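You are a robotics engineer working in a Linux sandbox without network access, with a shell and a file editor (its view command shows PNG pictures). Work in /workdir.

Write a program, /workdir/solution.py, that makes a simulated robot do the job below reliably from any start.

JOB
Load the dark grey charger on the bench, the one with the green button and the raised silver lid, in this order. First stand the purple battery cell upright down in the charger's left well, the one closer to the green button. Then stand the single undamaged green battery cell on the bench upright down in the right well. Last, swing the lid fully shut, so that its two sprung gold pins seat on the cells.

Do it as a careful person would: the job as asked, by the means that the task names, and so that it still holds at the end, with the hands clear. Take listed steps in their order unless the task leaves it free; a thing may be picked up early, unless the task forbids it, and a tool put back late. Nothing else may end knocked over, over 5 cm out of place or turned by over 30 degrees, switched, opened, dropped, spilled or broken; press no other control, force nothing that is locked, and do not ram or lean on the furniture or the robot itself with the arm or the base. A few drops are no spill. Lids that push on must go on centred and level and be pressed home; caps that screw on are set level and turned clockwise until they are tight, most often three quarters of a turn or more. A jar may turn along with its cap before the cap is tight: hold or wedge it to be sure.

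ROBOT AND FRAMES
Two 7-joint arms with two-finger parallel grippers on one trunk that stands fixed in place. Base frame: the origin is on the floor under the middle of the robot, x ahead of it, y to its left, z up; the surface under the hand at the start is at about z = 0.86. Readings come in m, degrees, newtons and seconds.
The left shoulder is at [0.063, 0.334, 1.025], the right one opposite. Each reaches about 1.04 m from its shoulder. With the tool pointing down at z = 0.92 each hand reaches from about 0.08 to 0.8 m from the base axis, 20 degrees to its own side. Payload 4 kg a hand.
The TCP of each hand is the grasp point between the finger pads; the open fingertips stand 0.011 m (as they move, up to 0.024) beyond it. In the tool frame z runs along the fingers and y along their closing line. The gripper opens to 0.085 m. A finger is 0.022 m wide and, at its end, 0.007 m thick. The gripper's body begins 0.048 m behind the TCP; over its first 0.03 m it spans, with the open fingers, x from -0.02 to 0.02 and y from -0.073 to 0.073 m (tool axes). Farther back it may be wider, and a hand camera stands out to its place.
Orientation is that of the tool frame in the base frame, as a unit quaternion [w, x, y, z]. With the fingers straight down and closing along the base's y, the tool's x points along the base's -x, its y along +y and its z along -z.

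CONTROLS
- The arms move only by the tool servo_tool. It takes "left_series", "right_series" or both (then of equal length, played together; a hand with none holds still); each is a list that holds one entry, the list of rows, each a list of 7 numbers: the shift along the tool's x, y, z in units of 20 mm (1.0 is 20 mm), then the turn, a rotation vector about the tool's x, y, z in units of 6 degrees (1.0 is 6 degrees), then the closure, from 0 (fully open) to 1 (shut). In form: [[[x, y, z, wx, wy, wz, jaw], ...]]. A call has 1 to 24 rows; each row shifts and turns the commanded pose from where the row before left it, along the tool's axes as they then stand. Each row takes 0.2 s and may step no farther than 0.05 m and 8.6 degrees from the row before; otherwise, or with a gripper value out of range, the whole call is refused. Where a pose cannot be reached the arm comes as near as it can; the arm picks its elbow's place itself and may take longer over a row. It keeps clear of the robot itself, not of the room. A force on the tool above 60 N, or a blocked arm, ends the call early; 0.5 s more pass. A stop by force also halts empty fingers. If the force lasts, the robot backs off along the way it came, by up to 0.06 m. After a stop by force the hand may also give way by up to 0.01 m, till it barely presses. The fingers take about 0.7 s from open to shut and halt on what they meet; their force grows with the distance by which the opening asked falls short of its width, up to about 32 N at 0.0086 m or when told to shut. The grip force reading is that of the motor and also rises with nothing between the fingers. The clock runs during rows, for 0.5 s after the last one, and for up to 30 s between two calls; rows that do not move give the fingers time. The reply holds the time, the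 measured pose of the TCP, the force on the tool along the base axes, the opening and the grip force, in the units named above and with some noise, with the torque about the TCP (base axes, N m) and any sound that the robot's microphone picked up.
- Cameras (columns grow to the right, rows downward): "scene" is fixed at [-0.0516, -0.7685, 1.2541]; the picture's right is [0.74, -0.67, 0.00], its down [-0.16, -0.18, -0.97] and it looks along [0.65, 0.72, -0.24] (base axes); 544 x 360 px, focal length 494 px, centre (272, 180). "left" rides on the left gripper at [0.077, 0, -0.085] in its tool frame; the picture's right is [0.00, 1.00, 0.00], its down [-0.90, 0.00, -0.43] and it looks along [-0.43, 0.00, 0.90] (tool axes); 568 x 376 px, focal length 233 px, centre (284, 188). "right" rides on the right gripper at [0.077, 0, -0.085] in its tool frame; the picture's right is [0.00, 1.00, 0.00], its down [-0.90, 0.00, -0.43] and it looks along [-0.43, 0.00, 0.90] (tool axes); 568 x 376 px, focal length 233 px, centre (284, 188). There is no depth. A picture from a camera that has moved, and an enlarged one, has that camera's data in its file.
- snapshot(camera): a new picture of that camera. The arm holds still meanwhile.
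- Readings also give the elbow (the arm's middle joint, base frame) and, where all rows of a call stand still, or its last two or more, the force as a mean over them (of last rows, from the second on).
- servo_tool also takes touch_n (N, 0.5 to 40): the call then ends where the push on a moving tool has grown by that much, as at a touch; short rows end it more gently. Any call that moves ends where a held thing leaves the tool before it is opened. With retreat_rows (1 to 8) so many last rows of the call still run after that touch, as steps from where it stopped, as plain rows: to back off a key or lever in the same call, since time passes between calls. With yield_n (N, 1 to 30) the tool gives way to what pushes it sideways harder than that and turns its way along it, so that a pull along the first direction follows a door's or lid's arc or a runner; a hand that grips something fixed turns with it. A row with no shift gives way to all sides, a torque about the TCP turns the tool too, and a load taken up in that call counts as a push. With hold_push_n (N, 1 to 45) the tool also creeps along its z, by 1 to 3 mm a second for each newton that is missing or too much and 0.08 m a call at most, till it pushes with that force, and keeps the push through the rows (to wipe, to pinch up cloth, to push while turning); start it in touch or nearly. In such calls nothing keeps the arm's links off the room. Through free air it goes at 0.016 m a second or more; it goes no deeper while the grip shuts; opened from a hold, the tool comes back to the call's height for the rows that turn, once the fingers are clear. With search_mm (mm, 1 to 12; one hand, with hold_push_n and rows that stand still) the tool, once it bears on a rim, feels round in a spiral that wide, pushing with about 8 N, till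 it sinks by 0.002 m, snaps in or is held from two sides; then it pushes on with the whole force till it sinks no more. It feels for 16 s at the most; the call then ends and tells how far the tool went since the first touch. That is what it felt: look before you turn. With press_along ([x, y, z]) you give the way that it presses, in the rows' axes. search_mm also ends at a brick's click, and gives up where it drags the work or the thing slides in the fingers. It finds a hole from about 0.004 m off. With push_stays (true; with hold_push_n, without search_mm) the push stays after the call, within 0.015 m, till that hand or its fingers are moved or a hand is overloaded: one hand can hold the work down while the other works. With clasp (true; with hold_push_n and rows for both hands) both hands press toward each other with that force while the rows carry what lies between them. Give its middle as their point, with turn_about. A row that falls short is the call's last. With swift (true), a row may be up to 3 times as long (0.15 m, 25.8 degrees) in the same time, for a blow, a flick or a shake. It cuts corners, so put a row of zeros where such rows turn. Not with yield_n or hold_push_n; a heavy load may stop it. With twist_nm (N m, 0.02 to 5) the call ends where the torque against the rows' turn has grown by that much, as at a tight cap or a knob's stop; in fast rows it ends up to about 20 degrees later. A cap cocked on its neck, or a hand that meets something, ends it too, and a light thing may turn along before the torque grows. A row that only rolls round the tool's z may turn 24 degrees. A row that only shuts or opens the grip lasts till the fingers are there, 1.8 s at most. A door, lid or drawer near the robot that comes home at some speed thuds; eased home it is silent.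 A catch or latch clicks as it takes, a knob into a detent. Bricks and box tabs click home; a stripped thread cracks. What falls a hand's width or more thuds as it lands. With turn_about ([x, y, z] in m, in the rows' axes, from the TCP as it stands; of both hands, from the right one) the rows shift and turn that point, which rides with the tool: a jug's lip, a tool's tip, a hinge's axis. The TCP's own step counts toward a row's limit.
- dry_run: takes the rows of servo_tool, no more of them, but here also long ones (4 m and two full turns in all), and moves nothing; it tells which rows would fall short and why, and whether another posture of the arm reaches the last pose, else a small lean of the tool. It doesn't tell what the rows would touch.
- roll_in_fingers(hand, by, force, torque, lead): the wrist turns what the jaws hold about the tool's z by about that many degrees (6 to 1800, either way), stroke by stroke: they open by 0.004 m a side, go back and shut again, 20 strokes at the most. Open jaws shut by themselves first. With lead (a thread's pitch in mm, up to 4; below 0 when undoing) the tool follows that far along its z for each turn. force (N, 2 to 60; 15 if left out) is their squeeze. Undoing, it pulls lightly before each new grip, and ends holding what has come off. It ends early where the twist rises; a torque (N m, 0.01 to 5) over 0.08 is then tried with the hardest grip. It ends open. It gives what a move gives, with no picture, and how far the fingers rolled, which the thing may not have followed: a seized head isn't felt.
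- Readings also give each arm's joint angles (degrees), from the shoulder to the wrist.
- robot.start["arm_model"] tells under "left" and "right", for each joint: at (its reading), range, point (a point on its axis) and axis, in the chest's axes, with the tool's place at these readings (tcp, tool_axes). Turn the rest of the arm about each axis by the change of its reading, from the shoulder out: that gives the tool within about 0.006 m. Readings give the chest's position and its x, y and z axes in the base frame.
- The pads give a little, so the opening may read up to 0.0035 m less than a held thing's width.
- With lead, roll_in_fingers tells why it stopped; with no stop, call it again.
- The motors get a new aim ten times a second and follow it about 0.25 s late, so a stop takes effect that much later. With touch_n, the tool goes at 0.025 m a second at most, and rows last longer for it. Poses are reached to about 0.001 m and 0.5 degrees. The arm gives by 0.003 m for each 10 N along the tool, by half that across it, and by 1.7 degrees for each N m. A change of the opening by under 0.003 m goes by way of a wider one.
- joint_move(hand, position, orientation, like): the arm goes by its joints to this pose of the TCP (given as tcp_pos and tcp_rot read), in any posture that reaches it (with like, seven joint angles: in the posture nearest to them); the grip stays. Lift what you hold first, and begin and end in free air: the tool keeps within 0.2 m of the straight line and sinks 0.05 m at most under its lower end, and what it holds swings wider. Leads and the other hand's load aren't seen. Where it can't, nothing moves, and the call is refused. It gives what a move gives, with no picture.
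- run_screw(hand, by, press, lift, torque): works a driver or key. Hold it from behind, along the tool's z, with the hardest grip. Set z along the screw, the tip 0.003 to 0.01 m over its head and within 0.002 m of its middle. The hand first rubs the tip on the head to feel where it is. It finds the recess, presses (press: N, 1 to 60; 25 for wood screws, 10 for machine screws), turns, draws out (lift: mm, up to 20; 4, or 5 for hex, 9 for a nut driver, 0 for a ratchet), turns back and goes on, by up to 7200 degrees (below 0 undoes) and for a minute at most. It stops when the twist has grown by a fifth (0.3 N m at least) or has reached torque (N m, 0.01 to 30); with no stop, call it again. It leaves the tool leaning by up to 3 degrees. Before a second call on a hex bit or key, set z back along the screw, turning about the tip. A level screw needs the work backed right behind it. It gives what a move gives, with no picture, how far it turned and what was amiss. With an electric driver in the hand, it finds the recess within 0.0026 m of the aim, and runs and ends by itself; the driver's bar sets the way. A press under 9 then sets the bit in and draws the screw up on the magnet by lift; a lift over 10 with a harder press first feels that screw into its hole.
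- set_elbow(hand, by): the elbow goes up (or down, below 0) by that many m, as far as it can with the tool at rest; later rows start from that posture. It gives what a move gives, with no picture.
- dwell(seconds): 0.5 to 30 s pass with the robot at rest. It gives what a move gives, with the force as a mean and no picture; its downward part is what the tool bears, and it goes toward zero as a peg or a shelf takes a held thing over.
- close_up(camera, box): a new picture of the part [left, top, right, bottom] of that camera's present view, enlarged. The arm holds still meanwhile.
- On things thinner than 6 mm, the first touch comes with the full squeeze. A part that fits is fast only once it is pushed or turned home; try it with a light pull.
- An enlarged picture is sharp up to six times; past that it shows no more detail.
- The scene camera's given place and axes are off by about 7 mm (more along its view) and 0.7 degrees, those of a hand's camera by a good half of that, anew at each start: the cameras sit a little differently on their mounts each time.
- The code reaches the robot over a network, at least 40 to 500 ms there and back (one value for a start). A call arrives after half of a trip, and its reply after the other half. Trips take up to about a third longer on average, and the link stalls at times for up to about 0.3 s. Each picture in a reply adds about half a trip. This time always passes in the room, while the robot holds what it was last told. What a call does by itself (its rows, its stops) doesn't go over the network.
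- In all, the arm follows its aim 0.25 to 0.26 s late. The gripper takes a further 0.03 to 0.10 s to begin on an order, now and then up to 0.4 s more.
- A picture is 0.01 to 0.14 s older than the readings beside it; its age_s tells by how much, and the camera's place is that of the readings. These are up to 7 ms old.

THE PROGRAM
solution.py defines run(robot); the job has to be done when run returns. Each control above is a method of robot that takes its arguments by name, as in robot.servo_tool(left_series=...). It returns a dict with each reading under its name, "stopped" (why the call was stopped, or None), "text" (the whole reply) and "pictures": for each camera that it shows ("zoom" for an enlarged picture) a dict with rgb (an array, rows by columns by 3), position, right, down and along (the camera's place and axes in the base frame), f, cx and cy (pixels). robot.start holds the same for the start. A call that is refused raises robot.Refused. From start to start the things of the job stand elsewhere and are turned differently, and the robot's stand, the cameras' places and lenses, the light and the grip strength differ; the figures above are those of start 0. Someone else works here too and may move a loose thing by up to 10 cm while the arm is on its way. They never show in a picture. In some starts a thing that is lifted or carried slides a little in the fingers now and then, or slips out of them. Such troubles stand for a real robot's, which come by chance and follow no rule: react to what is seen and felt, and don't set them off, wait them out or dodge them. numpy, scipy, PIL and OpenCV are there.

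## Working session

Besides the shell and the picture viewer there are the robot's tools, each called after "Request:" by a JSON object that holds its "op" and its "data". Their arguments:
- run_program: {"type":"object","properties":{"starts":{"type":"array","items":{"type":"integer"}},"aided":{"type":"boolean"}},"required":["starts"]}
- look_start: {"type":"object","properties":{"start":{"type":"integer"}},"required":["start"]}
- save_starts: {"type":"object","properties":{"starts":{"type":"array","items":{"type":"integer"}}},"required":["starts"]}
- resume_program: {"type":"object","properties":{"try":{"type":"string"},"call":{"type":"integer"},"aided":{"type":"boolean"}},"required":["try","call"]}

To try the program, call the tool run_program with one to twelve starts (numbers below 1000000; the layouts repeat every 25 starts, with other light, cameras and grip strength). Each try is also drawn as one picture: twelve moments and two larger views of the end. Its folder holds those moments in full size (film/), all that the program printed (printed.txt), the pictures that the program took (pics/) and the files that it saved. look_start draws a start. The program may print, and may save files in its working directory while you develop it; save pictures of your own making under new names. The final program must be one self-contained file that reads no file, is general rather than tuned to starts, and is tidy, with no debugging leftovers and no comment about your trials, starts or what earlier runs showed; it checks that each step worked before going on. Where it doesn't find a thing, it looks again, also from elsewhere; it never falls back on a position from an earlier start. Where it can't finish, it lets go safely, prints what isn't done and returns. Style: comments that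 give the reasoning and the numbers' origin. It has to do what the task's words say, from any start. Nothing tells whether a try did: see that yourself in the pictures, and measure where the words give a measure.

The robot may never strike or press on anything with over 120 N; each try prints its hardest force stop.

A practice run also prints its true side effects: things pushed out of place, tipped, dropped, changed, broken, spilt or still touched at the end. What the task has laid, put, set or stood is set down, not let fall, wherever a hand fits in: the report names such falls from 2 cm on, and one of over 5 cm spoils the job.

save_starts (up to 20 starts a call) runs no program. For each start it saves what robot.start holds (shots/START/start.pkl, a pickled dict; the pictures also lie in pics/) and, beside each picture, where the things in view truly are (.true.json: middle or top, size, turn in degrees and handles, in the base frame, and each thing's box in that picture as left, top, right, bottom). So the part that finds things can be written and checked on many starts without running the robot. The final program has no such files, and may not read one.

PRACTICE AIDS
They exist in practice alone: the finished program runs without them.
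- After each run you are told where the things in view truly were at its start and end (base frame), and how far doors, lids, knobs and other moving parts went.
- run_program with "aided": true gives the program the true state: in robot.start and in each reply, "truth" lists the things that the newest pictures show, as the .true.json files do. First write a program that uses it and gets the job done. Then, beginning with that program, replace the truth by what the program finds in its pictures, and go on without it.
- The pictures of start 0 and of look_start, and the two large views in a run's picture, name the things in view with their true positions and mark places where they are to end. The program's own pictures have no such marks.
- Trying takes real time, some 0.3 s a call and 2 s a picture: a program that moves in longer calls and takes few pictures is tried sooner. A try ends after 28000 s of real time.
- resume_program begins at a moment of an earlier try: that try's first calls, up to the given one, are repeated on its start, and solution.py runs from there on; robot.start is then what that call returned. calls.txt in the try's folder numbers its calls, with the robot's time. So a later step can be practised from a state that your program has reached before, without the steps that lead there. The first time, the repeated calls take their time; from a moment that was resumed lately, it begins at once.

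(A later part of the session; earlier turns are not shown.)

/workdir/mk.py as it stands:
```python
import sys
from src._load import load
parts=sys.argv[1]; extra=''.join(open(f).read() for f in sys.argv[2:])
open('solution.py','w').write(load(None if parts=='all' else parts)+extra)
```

Request:
{"op": "resume_program", "data": {"try": "029_start100", "call": 46}}

```text
start 100: the program ran to its end; ended at 64 s after 0 calls; force stops 0; side effects: purple cell tipped; picture: runs/032_start100/film.png
truly, at the start (base frame, m): purple battery cell middle [0.406, -0.136, 0.892], turned 25.0 degrees; left charger well top [0.63, -0.205, 0.872], turned 180.0 degrees; green battery cell middle [0.287, -0.214, 0.892], turned -109.0 degrees; right charger well top [0.63, -0.245, 0.872], turned 180.0 degrees; charger lid middle [0.717, -0.225, 1.004], turned to 100.0 degrees (shut 0.0, open 100.0); marker pen middle [0.574, 0.05, 0.869], turned -96.0 degrees; charger start button middle [0.605, -0.116, 0.904], slid to -0.0 (shut 0.0, open 0.004); charger mode switch middle [0.662, -0.129, 0.912], turned to 0.0 degrees (shut -60.0, open 60.0); insulating tape middle [0.674, 0.05, 0.869], turned 180.0 degrees; scan button middle [0.626, 0.19, 0.89], slid to -0.0 (shut 0.0, open 0.004); code reader middle [0.632, 0.19, 0.876], turned 180.0 degrees; module tray middle [0.406, 0.26, 0.87], turned 180.0 degrees
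truly, at the end (base frame, m): purple battery cell middle [0.531, -0.182, 0.869], turned 89.0 degrees; left charger well top [0.63, -0.205, 0.872], turned 180.0 degrees; green battery cell middle [0.287, -0.214, 0.892], turned -109.0 degrees; right charger well top [0.63, -0.245, 0.872], turned 180.0 degrees; charger lid middle [0.717, -0.225, 1.004], turned to 100.0 degrees (shut 0.0, open 100.0); charger start button middle [0.605, -0.116, 0.904], slid to -0.0 (shut 0.0, open 0.004); charger mode switch middle [0.662, -0.129, 0.912], turned to 0.0 degrees (shut -60.0, open 60.0); marker pen middle [0.574, 0.05, 0.869], turned -96.0 degrees; insulating tape middle [0.674, 0.05, 0.869], turned 180.0 degrees; cell charger cord middle [0.82, -0.338, 0.875]; cell charger plug middle [0.866, -0.38, 0.955], turned -90.0 degrees; module tray middle [0.406, 0.26, 0.87], turned 180.0 degrees; kitchen scale tare button middle [0.553, 0.355, 0.879], slid to -0.0 (shut 0.0, open 0.002); scan button middle [0.626, 0.19, 0.89], slid to -0.0 (shut 0.0, open 0.004); code reader middle [0.632, 0.19, 0.876], turned 180.0 degrees; kitchen scale middle [0.639, 0.41, 0.869], turned -90.0 degrees
truly, parts that move: charger lid turns from 0 (shut) to 100 (open) degrees: 100 at the start, 100 to 100 on the way, 100 at the end; charger start button slides from 0 (shut) to 4 (open) mm: -0 at the start, -0 to -0 on the way, -0 at the end; charger mode switch turns from -60 (shut) to 60 (open) degrees: 0 at the start, 0 to 0 on the way, 0 at the end; scan button slides from 0 (shut) to 4 (open) mm: -0 at the start, -0 to -0 on the way, -0 at the end; kitchen scale tare button slides from 0 (shut) to 2 (open) mm: -0 at the start, -0 to -0 on the way, -0 at the end
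time: 63.8
left_tcp_pos: [0.3301, 0.4699, 1.18]
left_tcp_rot: [0.002, -0.499, 0.866, 0.001]
left_contact_force: [0.0, -0.5, -0.4]
left_wrist_torque: [0.02, -0.02, 0.03]
left_finger_gap: 0.0852
left_grip_force: 0.1
left_joint angles: [-16.0, -1.4, 11.2, 83.4, 0.4, 97.9, 147.3]
left_elbow: [0.0486, 0.3317, 1.4431]
right_tcp_pos: [0.5876, -0.1906, 0.9981]
right_tcp_rot: [0.157, 0.004, 0.988, 0.0]
right_contact_force: [0.3, -0.2, 1.2]
right_wrist_torque: [0.01, 0.02, 0.01]
right_finger_gap: 0.0
right_grip_force: 20.0
right_joint angles: [13.3, 23.1, -6.4, 89.5, 10.7, 50.8, 155.1]
right_elbow: [0.2234, -0.2957, 1.4141]
right joints allow a turn about the tool's z of: [360.0, -60.0]
chest position
```

Request:
{"op": "resume_program", "data": {"try": "029_start108", "call": 114}}

```text
start 108: the program ran to its end; ended at 164 s after 0 calls; force stops 0; side effects: purple cell tipped; picture: runs/033_start108/film.png
truly, at the start (base frame, m): purple battery cell middle [0.611, -0.044, 0.892], turned 151.0 degrees; left charger well top [0.68, -0.055, 0.872], turned 180.0 degrees; green battery cell middle [0.554, -0.165, 0.892], turned -90.0 degrees; right charger well top [0.68, -0.095, 0.872], turned 180.0 degrees; charger lid middle [0.767, -0.075, 1.004], turned to 100.0 degrees (shut 0.0, open 100.0); charger start button middle [0.655, 0.034, 0.904], slid to -0.0 (shut 0.0, open 0.004); tin lid middle [0.58, -0.55, 1.068], turned -90.0 degrees; sponge middle [0.4, -0.57, 0.976]; quarantine tin middle [0.58, -0.55, 1.014], turned -90.0 degrees; charger mode switch middle [0.712, 0.021, 0.912], turned to 0.0 degrees (shut -60.0, open 60.0); marker pen middle [0.69, 0.2, 0.869], turned -96.0 degrees
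truly, at the end (base frame, m): purple battery cell middle [0.575, -0.04, 0.869], turned -84.0 degrees; left charger well top [0.68, -0.055, 0.872], turned 180.0 degrees; green battery cell middle [0.554, -0.165, 0.892], turned -90.0 degrees; right charger well top [0.68, -0.095, 0.872], turned 180.0 degrees; charger lid middle [0.767, -0.075, 1.004], turned to 100.0 degrees (shut 0.0, open 100.0); charger start button middle [0.655, 0.034, 0.904], slid to -0.0 (shut 0.0, open 0.004); charger mode switch middle [0.712, 0.021, 0.912], turned to 0.0 degrees (shut -60.0, open 60.0); marker pen middle [0.69, 0.2, 0.869], turned -96.0 degrees; cell charger cord middle [0.87, -0.189, 0.875]; insulating tape middle [0.79, 0.2, 0.869], turned 180.0 degrees; cell charger plug middle [0.917, -0.23, 0.955], turned -90.0 degrees; module tray middle [0.522, 0.41, 0.87], turned 180.0 degrees; code reader middle [0.748, 0.34, 0.876], turned 180.0 degrees
truly, parts that move: charger lid turns from 0 (shut) to 100 (open) degrees: 100 at the start, 100 to 100 on the way, 100 at the end; charger start button slides from 0 (shut) to 4 (open) mm: -0 at the start, -0 to -0 on the way, -0 at the end; charger mode switch turns from -60 (shut) to 60 (open) degrees: 0 at the start, 0 to 0 on the way, 0 at the end; scan button slides from 0 (shut) to 4 (open) mm: -0 at the start, -0 to -0 on the way, -0 at the end
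time: 163.8
left_tcp_pos: [0.3302, 0.4701, 1.1799]
left_tcp_rot: [0.0, -0.5, 0.866, -0.001]
left_contact_force: [0.5, -0.3, 0.3]
left_wrist_torque: [0.0, -0.03, 0.01]
left_finger_gap: 0.0852
left_grip_force: 0.1
left_joint angles: [-11.3, -1.4, 16.0, 83.4, 0.3, 98.0, 147.3]
left_elbow: [0.0503, 0.3343, 1.4449]
right_tcp_pos: [0.6427, -0.0417, 0.9984]
right_tcp_rot: [0.155, 0.004, 0.988, -0.002]
right_contact_force: [-0.2, -0.2, -0.1]
right_wrist_torque: [0.02, 0.01, 0.01]
right_finger_gap: 0.0001
right_grip_force: 21.1
right_joint angles: [22.4, 39.5, -17.1, 62.8, 23.1, 65.7, 138.0]
right_elbow: [0.3087, -0.234, 1.3519]
right joints allow a turn about the tool's z of: [350.0, -40.0]
chest po
```

```bash
cd /workdir && cat > solution.py <<'EOF'
def run(robot):
    print(robot.start["stopped"], '|', robot.start["text"][760:])
EOF
python3 - <<'EOF'
import re,glob
# duration of the guarded approach (the servo call after the grip check at the low way-point) in each try
for r in ('029_start100','029_start108'):
    L=[l.split() for l in open(f'/workdir/runs/{r}/calls.txt')]
    L=[(int(l[0]),float(l[1]),l[3]) for l in L if l[0].isdigit()]
    print(r,[(L[i][0],round(L[i][1]-L[i-1][1],1)) for i in range(3,len(L)) if L[i][2]=='servo_tool' and L[i-1][2]=='close_up' and L[i-2][2]=='servo_tool' and L[i][1]-L[i-1][1]>3])
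import cv2, numpy as np
ims=[cv2.imread(f'/workdir/runs/029_start100/pics/{n}_zoom.png') for n in ('047','054','061')]
cv2.imwrite('/workdir/pics/m.png',np.hstack([cv2.resize(i,(int(i.shape[1]*360/i.shape[0]),360)) for i in ims]))
EOF
```

```text
029_start100 [(46, 3.6), (100, 4.9), (174, 6.1), (177, 4.2)]
029_start108 [(87, 4.3), (114, 3.6), (163, 4.8), (232, 4.1), (302, 6.1), (334, 6.1), (340, 4.1)]
```

Request:
{"op": "resume_program", "data": {"try": "029_start108", "call": 114}}

```text
start 108: the program ran to its end; ended at 166 s after 0 calls; force stops 0; side effects: purple cell is still touched; picture: runs/034_start108/film.png
truly, at the start (base frame, m): purple battery cell middle [0.611, -0.044, 0.892], turned 151.0 degrees; left charger well top [0.68, -0.055, 0.872], turned 180.0 degrees; green battery cell middle [0.554, -0.165, 0.892], turned -90.0 degrees; right charger well top [0.68, -0.095, 0.872], turned 180.0 degrees; charger lid middle [0.767, -0.075, 1.004], turned to 100.0 degrees (shut 0.0, open 100.0); charger start button middle [0.655, 0.034, 0.904], slid to -0.0 (shut 0.0, open 0.004); tin lid middle [0.58, -0.55, 1.068], turned -90.0 degrees; sponge middle [0.4, -0.57, 0.976]; quarantine tin middle [0.58, -0.55, 1.014], turned -90.0 degrees; charger mode switch middle [0.712, 0.021, 0.912], turned to 0.0 degrees (shut -60.0, open 60.0); marker pen middle [0.69, 0.2, 0.869], turned -96.0 degrees
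truly, at the end (base frame, m): purple battery cell middle [0.68, -0.054, 0.94], turned -158.0 degrees; left charger well top [0.68, -0.055, 0.872], turned 180.0 degrees; green battery cell middle [0.554, -0.165, 0.892], turned -90.0 degrees; right charger well top [0.68, -0.095, 0.872], turned 180.0 degrees; charger lid middle [0.767, -0.075, 1.004], turned to 100.0 degrees (shut 0.0, open 100.0); charger mode switch middle [0.712, 0.021, 0.912], turned to 0.0 degrees (shut -60.0, open 60.0); charger start button middle [0.655, 0.034, 0.904], slid to -0.0 (shut 0.0, open 0.004); cell charger cord middle [0.87, -0.189, 0.875]; marker pen middle [0.69, 0.2, 0.869], turned -96.0 degrees; cell charger plug middle [0.917, -0.23, 0.955], turned -90.0 degrees; insulating tape middle [0.79, 0.2, 0.869], turned 180.0 degrees; module tray middle [0.522, 0.41, 0.87], turned 180.0 degrees; scan button middle [0.742, 0.34, 0.89], slid to -0.0 (shut 0.0, open 0.004); code reader middle [0.748, 0.34, 0.876], turned 180.0 degrees
truly, parts that move: charger lid turns from 0 (shut) to 100 (open) degrees: 100 at the start, 100 to 100 on the way, 100 at the end; charger start button slides from 0 (shut) to 4 (open) mm: -0 at the start, -0 to -0 on the way, -0 at the end; charger mode switch turns from -60 (shut) to 60 (open) degrees: 0 at the start, 0 to 0 on the way, 0 at the end; scan button slides from 0 (shut) to 4 (open) mm: -0 at the start, -0 to -0 on the way, -0 at the end
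None | .0, 1.0, 0.0], [0.0, 0.0, 1.0]]
```

View /workdir/pics/m.png

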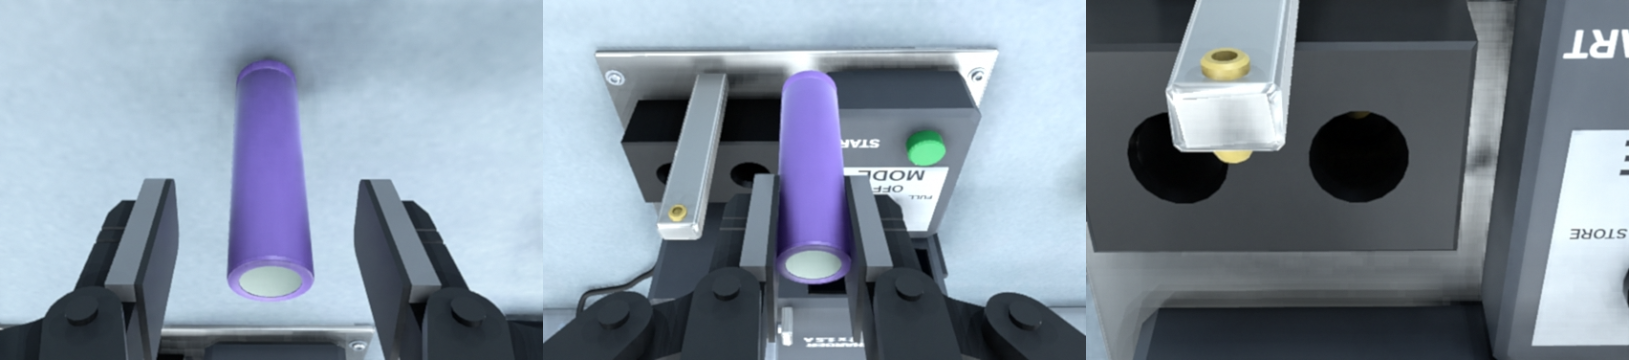

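```bash
cd /workdir && python3 mk.py all && cp solution.py good_v5.py && awk 'length>110{print FILENAME": "FNR": "length}' solution.py; wc -l solution.py
```

```text
1246 solution.py
```

Request:
{"op": "run_program", "data": {"starts": [125,126,127,128,129,130,131,133,134,135,136,137], "aided": false}}

```text
start 125: the program ran to its end; ended at 222 s after 166 calls; force stops 0; side effects: none; picture: runs/035_start125/film.png
truly, at the start (base frame, m): purple battery cell middle [0.406, -0.136, 0.892], turned 25.0 degrees; left charger well top [0.63, -0.205, 0.872], turned -180.0 degrees; green battery cell middle [0.287, -0.214, 0.892], turned -109.0 degrees; right charger well top [0.63, -0.245, 0.872], turned -180.0 degrees; charger lid middle [0.717, -0.225, 1.004], turned to 100.0 degrees (shut 0.0, open 100.0); marker pen middle [0.574, 0.05, 0.869], turned -96.0 degrees; charger start button middle [0.605, -0.116, 0.904], slid to -0.0 (shut 0.0, open 0.004); scan button middle [0.626, 0.19, 0.89], slid to -0.0 (shut 0.0, open 0.004); code reader middle [0.632, 0.19, 0.876], turned -180.0 degrees; insulating tape middle [0.674, 0.05, 0.869], turned -180.0 degrees; module tray middle [0.406, 0.26, 0.87], turned -180.0 degrees; charger mode switch middle [0.662, -0.129, 0.912], turned to 0.0 degrees (shut -60.0, open 60.0); quarantine tin middle [0.53, -0.7, 1.014], turned -90.0 degrees; kitchen scale tare button middle [0.553, 0.355, 0.879], slid to -0.0 (shut 0.0, open 0.002)
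truly, at the end (base frame, m): purple battery cell middle [0.63, -0.205, 0.904], turned -13.0 degrees; left charger well top [0.63, -0.205, 0.872], turned -180.0 degrees; green battery cell middle [0.63, -0.245, 0.904], turned -109.0 degrees; right charger well top [0.63, -0.245, 0.872], turned -180.0 degrees; charger lid middle [0.649, -0.225, 0.954], turned to -0.0 degrees (shut 0.0, open 100.0); charger start button middle [0.605, -0.116, 0.904], slid to -0.0 (shut 0.0, open 0.004); module tray middle [0.406, 0.26, 0.87], turned -180.0 degrees; kitchen scale tare button middle [0.553, 0.355, 0.879], slid to -0.0 (shut 0.0, open 0.002); marker pen middle [0.574, 0.05, 0.869], turned -96.0 degrees; charger mode switch middle [0.662, -0.129, 0.912], turned to 0.0 degrees (shut -60.0, open 60.0); kitchen scale middle [0.639, 0.41, 0.869], turned -90.0 degrees
truly, parts that move: charger lid turns from 0 (shut) to 100 (open) degrees: 100 at the start, -0 to 100 on the way, -0 at the end; charger start button slides from 0 (shut) to 4 (open) mm: -0 at the start, -0 to -0 on the way, -0 at the end; scan button slides from 0 (shut) to 4 (open) mm: -0 at the start, -0 to -0 on the way, -0 at the end; charger mode switch turns from -60 (shut) to 60 (open) degrees: 0 at the start, 0 to 0 on the way, 0 at the end; kitchen scale tare button slides from 0 (shut) to 2 (open) mm: -0 at the start, -0 to -0 on the way, -0 at the end; charger right contact pin slides from 0 (shut) to 4 (open) mm: -0 at the start, -0 to 2.5 on the way, 2.4 at the end; charger left contact pin slides from 0 (shut) to 4 (open) mm: -0 at the start, -0 to 2.5 on the way, 2.4 at the end
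Trying again: the purple cell did not go into its well.
Done: both cells are in their wells and the lid is latched.

start 126: the program ran to its end; ended at 131 s after 122 calls; force stops 0; side effects: none; picture: runs/035_start126/film.png
truly, at the start (base frame, m): purple battery cell middle [0.552, 0.063, 0.892], turned -164.0 degrees; left charger well top [0.68, -0.055, 0.872], turned 180.0 degrees; green battery cell middle [0.541, -0.001, 0.892], turned 63.0 degrees; right charger well top [0.68, -0.095, 0.872], turned 180.0 degrees; charger lid middle [0.767, -0.075, 1.004], turned to 100.0 degrees (shut 0.0, open 100.0); charger start button middle [0.655, 0.034, 0.904], slid to -0.0 (shut 0.0, open 0.004); tin lid middle [0.58, -0.55, 1.068], turned -90.0 degrees; sponge middle [0.4, -0.57, 0.976]; quarantine tin middle [0.58, -0.55, 1.014], turned -90.0 degrees; charger mode switch middle [0.712, 0.021, 0.912], turned to 0.0 degrees (shut -60.0, open 60.0)
truly, at the end (base frame, m): purple battery cell middle [0.681, -0.055, 0.904], turned -164.0 degrees; left charger well top [0.68, -0.055, 0.872], turned 180.0 degrees; green battery cell middle [0.68, -0.095, 0.904], turned 63.0 degrees; right charger well top [0.68, -0.095, 0.872], turned 180.0 degrees; charger lid middle [0.699, -0.075, 0.954], turned to -0.0 degrees (shut 0.0, open 100.0); module tray middle [0.562, 0.452, 0.87], turned 180.0 degrees; charger start button middle [0.655, 0.034, 0.904], slid to -0.0 (shut 0.0, open 0.004); charger mode switch middle [0.712, 0.021, 0.912], turned to 0.0 degrees (shut -60.0, open 60.0)
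truly, parts that move: charger lid turns from 0 (shut) to 100 (open) degrees: 100 at the start, -0 to 100 on the way, -0 at the end; charger start button slides from 0 (shut) to 4 (open) mm: -0 at the start, -0 to -0 on the way, -0 at the end; charger mode switch turns from -60 (shut) to 60 (open) degrees: 0 at the start, 0 to 0 on the way, 0 at the end; charger right contact pin slides from 0 (shut) to 4 (open) mm: -0 at the start, -0 to 2.5 on the way, 2.4 at the end; charger left contact pin slides from 0 (shut) to 4 (open) mm: -0 at the start, -0 to 2.4 on the way, 2.4 at the end; scan button slides from 0 (shut) to 4 (open) mm: -0 at the start, -0 to -0 on the way, -0 at the end
Done: both cells are in their wells and the lid is latched.

start 127: the program ran to its end; ended at 136 s after 118 calls; force stops 0; side effects: none; picture: runs/035_start127/film.png
truly, at the start (base frame, m): purple battery cell middle [0.587, 0.061, 0.892], turned 109.0 degrees; left charger well top [0.68, -0.055, 0.872], turned -180.0 degrees; green battery cell middle [0.36, -0.047, 0.892], turned -20.0 degrees; right charger well top [0.68, -0.095, 0.872], turned -180.0 degrees; charger lid middle [0.767, -0.075, 1.004], turned to 100.0 degrees (shut 0.0, open 100.0); charger start button middle [0.655, 0.034, 0.904], slid to -0.0 (shut 0.0, open 0.004); marker pen middle [0.637, 0.2, 0.869], turned -96.0 degrees; tin lid middle [0.58, -0.55, 1.068], turned -90.0 degrees; module tray middle [0.469, 0.41, 0.87], turned -180.0 degrees; charger mode switch middle [0.712, 0.021, 0.912], turned to 0.0 degrees (shut -60.0, open 60.0); quarantine tin middle [0.58, -0.55, 1.014], turned -90.0 degrees; sponge middle [0.4, -0.57, 0.976]
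truly, at the end (base frame, m): purple battery cell middle [0.68, -0.055, 0.904], turned 109.0 degrees; left charger well top [0.68, -0.055, 0.872], turned -180.0 degrees; green battery cell middle [0.681, -0.095, 0.904], turned -20.0 degrees; right charger well top [0.68, -0.095, 0.872], turned -180.0 degrees; charger lid middle [0.699, -0.075, 0.954], turned to -0.0 degrees (shut 0.0, open 100.0); module tray middle [0.469, 0.41, 0.87], turned -180.0 degrees; charger start button middle [0.655, 0.034, 0.904], slid to -0.0 (shut 0.0, open 0.004); kitchen scale tare button middle [0.616, 0.505, 0.879], slid to -0.0 (shut 0.0, open 0.002); charger mode switch middle [0.712, 0.021, 0.912], turned to 0.0 degrees (shut -60.0, open 60.0)
truly, parts that move: charger lid turns from 0 (shut) to 100 (open) degrees: 100 at the start, -0 to 100 on the way, -0 at the end; charger start button slides from 0 (shut) to 4 (open) mm: -0 at the start, -0 to -0 on the way, -0 at the end; charger mode switch turns from -60 (shut) to 60 (open) degrees: 0 at the start, 0 to 0 on the way, 0 at the end; kitchen scale tare button slides from 0 (shut) to 2 (open) mm: -0 at the start, -0 to -0 on the way, -0 at the end; charger left contact pin slides from 0 (shut) to 4 (open) mm: -0 at the start, -0 to 2.5 on the way, 2.4 at the end; charger right contact pin slides from 0 (shut) to 4 (open) mm: -0 at the start, -0 to 2.4 on the way, 2.4 at the end; scan button slides from 0 (shut) to 4 (open) mm: -0 at the start, -0 to -0 on the way, -0 at the end
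Done: both cells are in their wells and the lid is latched.

start 128: the program ran to its end; ended at 153 s after 125 calls; force stops 0; side effects: none; picture: runs/035_start128/film.png
truly, at the start (base frame, m): purple battery cell middle [0.52, -0.054, 0.892], turned 10.0 degrees; left charger well top [0.68, -0.105, 0.872], turned 180.0 degrees; green battery cell middle [0.502, -0.143, 0.892], turned 102.0 degrees; right charger well top [0.68, -0.145, 0.872], turned 180.0 degrees; charger lid middle [0.767, -0.125, 1.004], turned to 100.0 degrees (shut 0.0, open 100.0); charger start button middle [0.655, -0.016, 0.904], slid to -0.0 (shut 0.0, open 0.004); charger mode switch middle [0.712, -0.029, 0.912], turned to 0.0 degrees (shut -60.0, open 60.0); sponge middle [0.4, -0.62, 0.976]; tin lid middle [0.58, -0.6, 1.068], turned -90.0 degrees; quarantine tin middle [0.58, -0.6, 1.014], turned -90.0 degrees; marker pen middle [0.73, 0.223, 0.869], turned -96.0 degrees
truly, at the end (base frame, m): purple battery cell middle [0.68, -0.105, 0.904], turned 9.0 degrees; left charger well top [0.68, -0.105, 0.872], turned 180.0 degrees; green battery cell middle [0.68, -0.145, 0.904], turned 102.0 degrees; right charger well top [0.68, -0.145, 0.872], turned 180.0 degrees; charger lid middle [0.699, -0.125, 0.954], turned to -0.0 degrees (shut 0.0, open 100.0); module tray middle [0.562, 0.433, 0.87], turned 180.0 degrees; charger start button middle [0.655, -0.016, 0.904], slid to -0.0 (shut 0.0, open 0.004); charger mode switch middle [0.712, -0.029, 0.912], turned to 0.0 degrees (shut -60.0, open 60.0)
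truly, parts that move: charger lid turns from 0 (shut) to 100 (open) degrees: 100 at the start, -0 to 100 on the way, -0 at the end; charger start button slides from 0 (shut) to 4 (open) mm: -0 at the start, -0 to -0 on the way, -0 at the end; charger mode switch turns from -60 (shut) to 60 (open) degrees: 0 at the start, 0 to 0 on the way, 0 at the end; charger right contact pin slides from 0 (shut) to 4 (open) mm: -0 at the start, -0 to 2.5 on the way, 2.4 at the end; charger left contact pin slides from 0 (shut) to 4 (open) mm: -0 at the start, -0 to 2.5 on the way, 2.4 at the end
Done: both cells are in their wells and the lid is latched.

start 129: the program ran to its end; ended at 144 s after 124 calls; force stops 0; side effects: none; picture: runs/035_start129/film.png
truly, at the start (base frame, m): purple battery cell middle [0.521, 0.14, 0.892], turned -155.0 degrees; left charger well top [0.68, -0.055, 0.872], turned 180.0 degrees; green battery cell middle [0.476, -0.099, 0.892], turned 38.0 degrees; right charger well top [0.68, -0.095, 0.872], turned 180.0 degrees; charger lid middle [0.767, -0.075, 1.004], turned to 100.0 degrees (shut 0.0, open 100.0); tin lid middle [0.58, -0.55, 1.068], turned -90.0 degrees; charger start button middle [0.655, 0.034, 0.904], slid to -0.0 (shut 0.0, open 0.004); sponge middle [0.4, -0.57, 0.976]; quarantine tin middle [0.58, -0.55, 1.014], turned -90.0 degrees; charger mode switch middle [0.712, 0.021, 0.912], turned to 0.0 degrees (shut -60.0, open 60.0)
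truly, at the end (base frame, m): purple battery cell middle [0.681, -0.055, 0.904], turned -156.0 degrees; left charger well top [0.68, -0.055, 0.872], turned 180.0 degrees; green battery cell middle [0.68, -0.096, 0.904], turned 37.0 degrees; right charger well top [0.68, -0.095, 0.872], turned 180.0 degrees; charger lid middle [0.699, -0.075, 0.954], turned to -0.0 degrees (shut 0.0, open 100.0); module tray middle [0.562, 0.558, 0.87], turned 180.0 degrees; charger start button middle [0.655, 0.034, 0.904], slid to -0.0 (shut 0.0, open 0.004); charger mode switch middle [0.712, 0.021, 0.912], turned to 0.0 degrees (shut -60.0, open 60.0)
truly, parts that move: charger lid turns from 0 (shut) to 100 (open) degrees: 100 at the start, -0 to 100 on the way, -0 at the end; charger start button slides from 0 (shut) to 4 (open) mm: -0 at the start, -0 to -0 on the way, -0 at the end; charger mode switch turns from -60 (shut) to 60 (open) degrees: 0 at the start, 0 to 0 on the way, 0 at the end; charger left contact pin slides from 0 (shut) to 4 (open) mm: -0 at the start, -0 to 2.4 on the way, 2.4 at the end; charger right contact pin slides from 0 (shut) to 4 (open) mm: -0 at the start, -0 to 2.5 on the way, 2.4 at the end; scan button slides from 0 (shut) to 4 (open) mm: -0 at the start, -0 to -0 on the way, -0 at the end
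Done: both cells are in their wells and the lid is latched.

start 130: the program ran to its end; ended at 173 s after 125 calls; force stops 0; side effects: none; picture: runs/035_start130/film.png
truly, at the start (base frame, m): purple battery cell middle [0.429, 0.044, 0.892], turned -175.0 degrees; left charger well top [0.63, -0.105, 0.872], turned 180.0 degrees; green battery cell middle [0.434, -0.116, 0.892], turned 178.0 degrees; right charger well top [0.63, -0.145, 0.872], turned 180.0 degrees; charger lid middle [0.717, -0.125, 1.004], turned to 100.0 degrees (shut 0.0, open 100.0); charger start button middle [0.605, -0.016, 0.904], slid to -0.0 (shut 0.0, open 0.004); tin lid middle [0.53, -0.6, 1.068], turned -90.0 degrees; sponge middle [0.35, -0.62, 0.976]; quarantine tin middle [0.53, -0.6, 1.014], turned -90.0 degrees; charger mode switch middle [0.662, -0.029, 0.912], turned to 0.0 degrees (shut -60.0, open 60.0)
truly, at the end (base frame, m): purple battery cell middle [0.631, -0.106, 0.904], turned -173.0 degrees; left charger well top [0.63, -0.105, 0.872], turned 180.0 degrees; green battery cell middle [0.63, -0.145, 0.904], turned 178.0 degrees; right charger well top [0.63, -0.145, 0.872], turned 180.0 degrees; charger lid middle [0.649, -0.125, 0.954], turned to -0.0 degrees (shut 0.0, open 100.0); module tray middle [0.512, 0.494, 0.87], turned 180.0 degrees; charger start button middle [0.605, -0.016, 0.904], slid to -0.0 (shut 0.0, open 0.004); charger mode switch middle [0.662, -0.029, 0.912], turned to 0.0 degrees (shut -60.0, open 60.0)
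truly, parts that move: charger lid turns from 0 (shut) to 100 (open) degrees: 100 at the start, -0 to 100 on the way, -0 at the end; charger start button slides from 0 (shut) to 4 (open) mm: -0 at the start, -0 to -0 on the way, -0 at the end; charger mode switch turns from -60 (shut) to 60 (open) degrees: 0 at the start, 0 to 0 on the way, 0 at the end; charger left contact pin slides from 0 (shut) to 4 (open) mm: -0 at the start, -0 to 2.4 on the way, 2.4 at the end; charger right contact pin slides from 0 (shut) to 4 (open) mm: -0 at the start, -0 to 2.5 on the way, 2.4 at the end
Done: both cells are in their wells and the lid is latched.

start 131: the program ran to its end; ended at 166 s after 121 calls; force stops 0; side effects: none; picture: runs/035_start131/film.png
truly, at the start (base frame, m): purple battery cell middle [0.446, -0.005, 0.892], turned 67.0 degrees; left charger well top [0.63, -0.105, 0.872], turned 180.0 degrees; green battery cell middle [0.535, -0.226, 0.892], turned 80.0 degrees; right charger well top [0.63, -0.145, 0.872], turned 180.0 degrees; charger lid middle [0.717, -0.125, 1.004], turned to 100.0 degrees (shut 0.0, open 100.0); charger start button middle [0.605, -0.016, 0.904], slid to -0.0 (shut 0.0, open 0.004); tin lid middle [0.53, -0.6, 1.068], turned -90.0 degrees; charger mode switch middle [0.662, -0.029, 0.912], turned to 0.0 degrees (shut -60.0, open 60.0); sponge middle [0.35, -0.62, 0.976]; quarantine tin middle [0.53, -0.6, 1.014], turned -90.0 degrees; marker pen middle [0.68, 0.197, 0.869], turned -96.0 degrees
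truly, at the end (base frame, m): purple battery cell middle [0.63, -0.106, 0.904], turned 67.0 degrees; left charger well top [0.63, -0.105, 0.872], turned 180.0 degrees; green battery cell middle [0.631, -0.146, 0.904], turned 81.0 degrees; right charger well top [0.63, -0.145, 0.872], turned 180.0 degrees; charger lid middle [0.649, -0.125, 0.954], turned to -0.0 degrees (shut 0.0, open 100.0); charger start button middle [0.605, -0.016, 0.904], slid to -0.0 (shut 0.0, open 0.004); module tray middle [0.512, 0.407, 0.87], turned 180.0 degrees; charger mode switch middle [0.662, -0.029, 0.912], turned to 0.0 degrees (shut -60.0, open 60.0); kitchen scale tare button middle [0.659, 0.502, 0.879], slid to -0.0 (shut 0.0, open 0.002)
truly, parts that move: charger lid turns from 0 (shut) to 100 (open) degrees: 100 at the start, -0 to 100 on the way, -0 at the end; charger start button slides from 0 (shut) to 4 (open) mm: -0 at the start, -0 to -0 on the way, -0 at the end; charger mode switch turns from -60 (shut) to 60 (open) degrees: 0 at the start, 0 to 0 on the way, 0 at the end; kitchen scale tare button slides from 0 (shut) to 2 (open) mm: -0 at the start, -0 to -0 on the way, -0 at the end; charger left contact pin slides from 0 (shut) to 4 (open) mm: -0 at the start, -0 to 2.5 on the way, 2.4 at the end; charger right contact pin slides from 0 (shut) to 4 (open) mm: -0 at the start, -0 to 2.4 on the way, 2.4 at the end; scan button slides from 0 (shut) to 4 (open) mm: -0 at the start, -0 to -0 on the way, -0 at the end
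Done: both cells are in their wells and the lid is latched.

start 133: the program ran to its end; ended at 143 s after 124 calls; force stops 0; side effects: none; picture: runs/035_start133/film.png
truly, at the start (base frame, m): purple battery cell middle [0.611, -0.044, 0.892], turned 151.0 degrees; left charger well top [0.68, -0.055, 0.872], turned 180.0 degrees; green battery cell middle [0.554, -0.165, 0.892], turned -90.0 degrees; right charger well top [0.68, -0.095, 0.872], turned 180.0 degrees; charger lid middle [0.767, -0.075, 1.004], turned to 100.0 degrees (shut 0.0, open 100.0); charger start button middle [0.655, 0.034, 0.904], slid to -0.0 (shut 0.0, open 0.004)
truly, at the end (base frame, m): purple battery cell middle [0.68, -0.055, 0.904], turned 151.0 degrees; left charger well top [0.68, -0.055, 0.872], turned 180.0 degrees; green battery cell middle [0.68, -0.096, 0.904], turned -90.0 degrees; right charger well top [0.68, -0.095, 0.872], turned 180.0 degrees; charger lid middle [0.699, -0.075, 0.954], turned to -0.0 degrees (shut 0.0, open 100.0); module tray middle [0.522, 0.41, 0.87], turned 180.0 degrees; charger start button middle [0.655, 0.034, 0.904], slid to -0.0 (shut 0.0, open 0.004); charger mode switch middle [0.712, 0.021, 0.912], turned to 0.0 degrees (shut -60.0, open 60.0)
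truly, parts that move: charger lid turns from 0 (shut) to 100 (open) degrees: 100 at the start, -0 to 100 on the way, -0 at the end; charger start button slides from 0 (shut) to 4 (open) mm: -0 at the start, -0 to -0 on the way, -0 at the end; charger mode switch turns from -60 (shut) to 60 (open) degrees: 0 at the start, 0 to 0 on the way, 0 at the end; charger right contact pin slides from 0 (shut) to 4 (open) mm: -0 at the start, -0 to 2.5 on the way, 2.4 at the end; charger left contact pin slides from 0 (shut) to 4 (open) mm: -0 at the start, -0 to 2.5 on the way, 2.4 at the end; scan button slides from 0 (shut) to 4 (open) mm: -0 at the start, -0 to -0 on the way, -0 at the end
Done: both cells are in their wells and the lid is latched.

start 134: the program ran to its end; ended at 159 s after 124 calls; force stops 0; side effects: none; picture: runs/035_start134/film.png
truly, at the start (base frame, m): purple battery cell middle [0.666, 0.115, 0.892], turned -111.0 degrees; left charger well top [0.73, -0.055, 0.872], turned -180.0 degrees; green battery cell middle [0.625, -0.061, 0.892], turned 149.0 degrees; right charger well top [0.73, -0.095, 0.872], turned -180.0 degrees; charger lid middle [0.817, -0.075, 1.004], turned to 100.0 degrees (shut 0.0, open 100.0); sponge middle [0.45, -0.57, 0.976]; module tray middle [0.562, 0.41, 0.87], turned -180.0 degrees; charger start button middle [0.705, 0.034, 0.904], slid to -0.0 (shut 0.0, open 0.004); tin lid middle [0.63, -0.55, 1.068], turned -90.0 degrees; marker pen middle [0.73, 0.2, 0.869], turned -96.0 degrees; quarantine tin middle [0.63, -0.55, 1.014], turned -90.0 degrees; charger mode switch middle [0.762, 0.021, 0.912], turned to 0.0 degrees (shut -60.0, open 60.0)
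truly, at the end (base frame, m): purple battery cell middle [0.731, -0.055, 0.904], turned -112.0 degrees; left charger well top [0.73, -0.055, 0.872], turned -180.0 degrees; green battery cell middle [0.731, -0.095, 0.904], turned 148.0 degrees; right charger well top [0.73, -0.095, 0.872], turned -180.0 degrees; charger lid middle [0.749, -0.075, 0.954], turned to -0.0 degrees (shut 0.0, open 100.0); module tray middle [0.562, 0.41, 0.87], turned -180.0 degrees; charger start button middle [0.705, 0.034, 0.904], slid to -0.0 (shut 0.0, open 0.004)
truly, parts that move: charger lid turns from 0 (shut) to 100 (open) degrees: 100 at the start, -0 to 100 on the way, -0 at the end; charger start button slides from 0 (shut) to 4 (open) mm: -0 at the start, -0 to -0 on the way, -0 at the end; charger mode switch turns from -60 (shut) to 60 (open) degrees: 0 at the start, 0 to 0 on the way, 0 at the end; charger right contact pin slides from 0 (shut) to 4 (open) mm: -0 at the start, -0 to 2.4 on the way, 2.4 at the end; charger left contact pin slides from 0 (shut) to 4 (open) mm: -0 at the start, -0 to 2.4 on the way, 2.4 at the end; scan button slides from 0 (shut) to 4 (open) mm: -0 at the start, -0 to -0 on the way, -0 at the end; kitchen scale tare button slides from 0 (shut) to 2 (open) mm: -0 at the start, -0 to -0 on the way, -0 at the end
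Done: both cells are in their wells and the lid is latched.

start 135: the program ran to its end; ended at 169 s after 124 calls; force stops 0; side effects: none; picture: runs/035_start135/film.png
truly, at the start (base frame, m): purple battery cell middle [0.496, 0.123, 0.892], turned -8.0 degrees; left charger well top [0.73, -0.055, 0.872], turned 180.0 degrees; green battery cell middle [0.579, -0.123, 0.892], turned -44.0 degrees; right charger well top [0.73, -0.095, 0.872], turned 180.0 degrees; charger lid middle [0.817, -0.075, 1.004], turned to 100.0 degrees (shut 0.0, open 100.0); charger start button middle [0.705, 0.034, 0.904], slid to -0.0 (shut 0.0, open 0.004)
truly, at the end (base frame, m): purple battery cell middle [0.73, -0.056, 0.904], turned -8.0 degrees; left charger well top [0.73, -0.055, 0.872], turned 180.0 degrees; green battery cell middle [0.73, -0.095, 0.904], turned -44.0 degrees; right charger well top [0.73, -0.095, 0.872], turned 180.0 degrees; charger lid middle [0.749, -0.075, 0.954], turned to -0.0 degrees (shut 0.0, open 100.0); module tray middle [0.612, 0.456, 0.87], turned 180.0 degrees
truly, parts that move: charger lid turns from 0 (shut) to 100 (open) degrees: 100 at the start, -0 to 100 on the way, -0 at the end; charger start button slides from 0 (shut) to 4 (open) mm: -0 at the start, -0 to -0 on the way, -0 at the end; charger mode switch turns from -60 (shut) to 60 (open) degrees: 0 at the start, 0 to 0 on the way, 0 at the end; charger right contact pin slides from 0 (shut) to 4 (open) mm: -0 at the start, -0 to 2.5 on the way, 2.4 at the end; charger left contact pin slides from 0 (shut) to 4 (open) mm: -0 at the start, -0 to 2.5 on the way, 2.4 at the end; scan button slides from 0 (shut) to 4 (open) mm: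 -0 at the start, -0 to -0 on the way, -0 at the end
Done: both cells are in their wells and the lid is latched.

start 136: the program ran to its end; ended at 158 s after 123 calls; force stops 0; side effects: none; picture: runs/035_start136/film.png
truly, at the start (base frame, m): purple battery cell middle [0.421, 0.072, 0.892], turned 0.0 degrees; left charger well top [0.63, -0.105, 0.872], turned 180.0 degrees; green battery cell middle [0.466, -0.185, 0.892], turned 60.0 degrees; right charger well top [0.63, -0.145, 0.872], turned 180.0 degrees; charger lid middle [0.717, -0.125, 1.004], turned to 100.0 degrees (shut 0.0, open 100.0); charger start button middle [0.605, -0.016, 0.904], slid to -0.0 (shut 0.0, open 0.004); charger mode switch middle [0.662, -0.029, 0.912], turned to 0.0 degrees (shut -60.0, open 60.0)
truly, at the end (base frame, m): purple battery cell middle [0.63, -0.106, 0.904], turned 0.0 degrees; left charger well top [0.63, -0.105, 0.872], turned 180.0 degrees; green battery cell middle [0.63, -0.145, 0.905], turned 60.0 degrees; right charger well top [0.63, -0.145, 0.872], turned 180.0 degrees; charger lid middle [0.649, -0.125, 0.954], turned to -0.0 degrees (shut 0.0, open 100.0); module tray middle [0.512, 0.48, 0.87], turned 180.0 degrees; charger start button middle [0.605, -0.016, 0.904], slid to -0.0 (shut 0.0, open 0.004); charger mode switch middle [0.662, -0.029, 0.912], turned to 0.0 degrees (shut -60.0, open 60.0)
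truly, parts that move: charger lid turns from 0 (shut) to 100 (open) degrees: 100 at the start, -0 to 100 on the way, -0 at the end; charger start button slides from 0 (shut) to 4 (open) mm: -0 at the start, -0 to -0 on the way, -0 at the end; charger mode switch turns from -60 (shut) to 60 (open) degrees: 0 at the start, 0 to 0 on the way, 0 at the end; charger right contact pin slides from 0 (shut) to 4 (open) mm: -0 at the start, -0 to 2.5 on the way, 2.4 at the end; charger left contact pin slides from 0 (shut) to 4 (open) mm: -0 at the start, -0 to 2.5 on the way, 2.4 at the end
Done: both cells are in their wells and the lid is latched.

start 137: the program ran to its end; ended at 156 s after 127 calls; force stops 0; side effects: none; picture: runs/035_start137/film.png
truly, at the start (base frame, m): purple battery cell middle [0.435, 0.142, 0.892], turned -58.0 degrees; left charger well top [0.68, -0.005, 0.872], turned 180.0 degrees; green battery cell middle [0.357, 0.041, 0.892], turned -66.0 degrees; right charger well top [0.68, -0.045, 0.872], turned 180.0 degrees; charger lid middle [0.767, -0.025, 1.004], turned to 100.0 degrees (shut 0.0, open 100.0); charger start button middle [0.655, 0.084, 0.904], slid to -0.0 (shut 0.0, open 0.004); charger mode switch middle [0.712, 0.071, 0.912], turned to 0.0 degrees (shut -60.0, open 60.0); sponge middle [0.4, -0.52, 0.976]
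truly, at the end (base frame, m): purple battery cell middle [0.68, -0.005, 0.904], turned -58.0 degrees; left charger well top [0.68, -0.005, 0.872], turned 180.0 degrees; green battery cell middle [0.68, -0.045, 0.904], turned -66.0 degrees; right charger well top [0.68, -0.045, 0.872], turned 180.0 degrees; charger lid middle [0.699, -0.025, 0.954], turned to -0.0 degrees (shut 0.0, open 100.0); module tray middle [0.562, 0.593, 0.87], turned 180.0 degrees; charger start button middle [0.655, 0.084, 0.904], slid to -0.0 (shut 0.0, open 0.004)
truly, parts that move: charger lid turns from 0 (shut) to 100 (open) degrees: 100 at the start, -0 to 100 on the way, -0 at the end; charger start button slides from 0 (shut) to 4 (open) mm: -0 at the start, -0 to -0 on the way, -0 at the end; charger mode switch turns from -60 (shut) to 60 (open) degrees: 0 at the start, 0 to 0 on the way, 0 at the end; charger right contact pin slides from 0 (shut) to 4 (open) mm: -0 at the start, -0 to 2.4 on the way, 2.4 at the end; charger left contact pin slides from 0 (shut) to 4 (open) mm: -0 at the start, -0 to 2.5 on the way, 2.4 at the end
Done: both cells are in their wells and the lid is latched.
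```

```bash
cd /workdir && sed -n 44,82p runs/035_start125/calls.txt | tr '\n' ';' | sed 's/servo_tool/sv/g'; echo; ls runs/035_start125/pics/*.png | xargs -n1 basename | tr '\n' ' '; python3 - <<'EOF'
import cv2, numpy as np, glob
fs=sorted(glob.glob('/workdir/runs/035_start125/pics/*_zoom.png'))[5:13]
print([f[-12:] for f in fs])
ims=[cv2.imread(f) for f in fs]
def fit(i):
    s=min(400/i.shape[1],300/i.shape[0]); i=cv2.resize(i,None,fx=s,fy=s); o=np.zeros((300,400,3),np.uint8); o[:i.shape[0],:i.shape[1]]=i; return o
ims=[fit(i) for i in ims]
cv2.imwrite('/workdir/pics/m.png',np.vstack([np.hstack(ims[:4]),np.hstack(ims[4:])]))
EOF
```

```text
44 54.0 s dry_run;45 55.4 s sv;46 56.8 s sv;47 57.6 s sv;48 57.7 s close_up;49 58.4 s dry_run;50 59.2 s sv;51 60.1 s sv;52 60.9 s sv;53 61.0 s close_up;54 66.6 s sv;55 66.8 s close_up;56 68.9 s sv;57 86.1 s sv;58 86.3 s dry_run;59 87.5 s sv;60 89.7 s sv;61 90.9 s sv;62 91.7 s sv;63 91.8 s close_up;64 92.3 s dry_run;65 93.1 s sv;66 94.2 s sv;67 95.0 s sv;68 95.1 s close_up;69 99.5 s sv;70 100.5 s sv;71 102.1 s sv;72 103.2 s sv;73 104.0 s sv;74 104.1 s dry_run;75 106.1 s sv;76 107.1 s joint_move;77 108.4 s sv;78 108.5 s snapshot;79 109.4 s dry_run;80 111.6 s sv;81 111.7 s snapshot;82 112.7 s close_up;
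000_left.png 000_right.png 000_scene.png 004_right.png 008_right.png 012_right.png 015_zoom.png 018_zoom.png 022_zoom.png 025_zoom.png 030_right.png 034_right.png 038_right.png 039_zoom.png 043_zoom.png 049_zoom.png 056_zoom.png 061_zoom.png 064_zoom.png 074_zoom.png 079_zoom.png 091_right.png 094_right.png 095_zoom.png 100_zoom.png 105_zoom.png 112_zoom.png 116_zoom.png 123_zoom.png 128_right.png 132_right.png 133_zoom.png 137_zoom.png 140_zoom.png 147_zoom.png 151_zoom.png 157_zoom.png 161_zoom.png 164_zoom.png 169_right.png ['043_zoom.png', '049_zoom.png', '056_zoom.png', '061_zoom.png', '064_zoom.png', '074_zoom.png', '079_zoom.png', '095_zoom.png']
```

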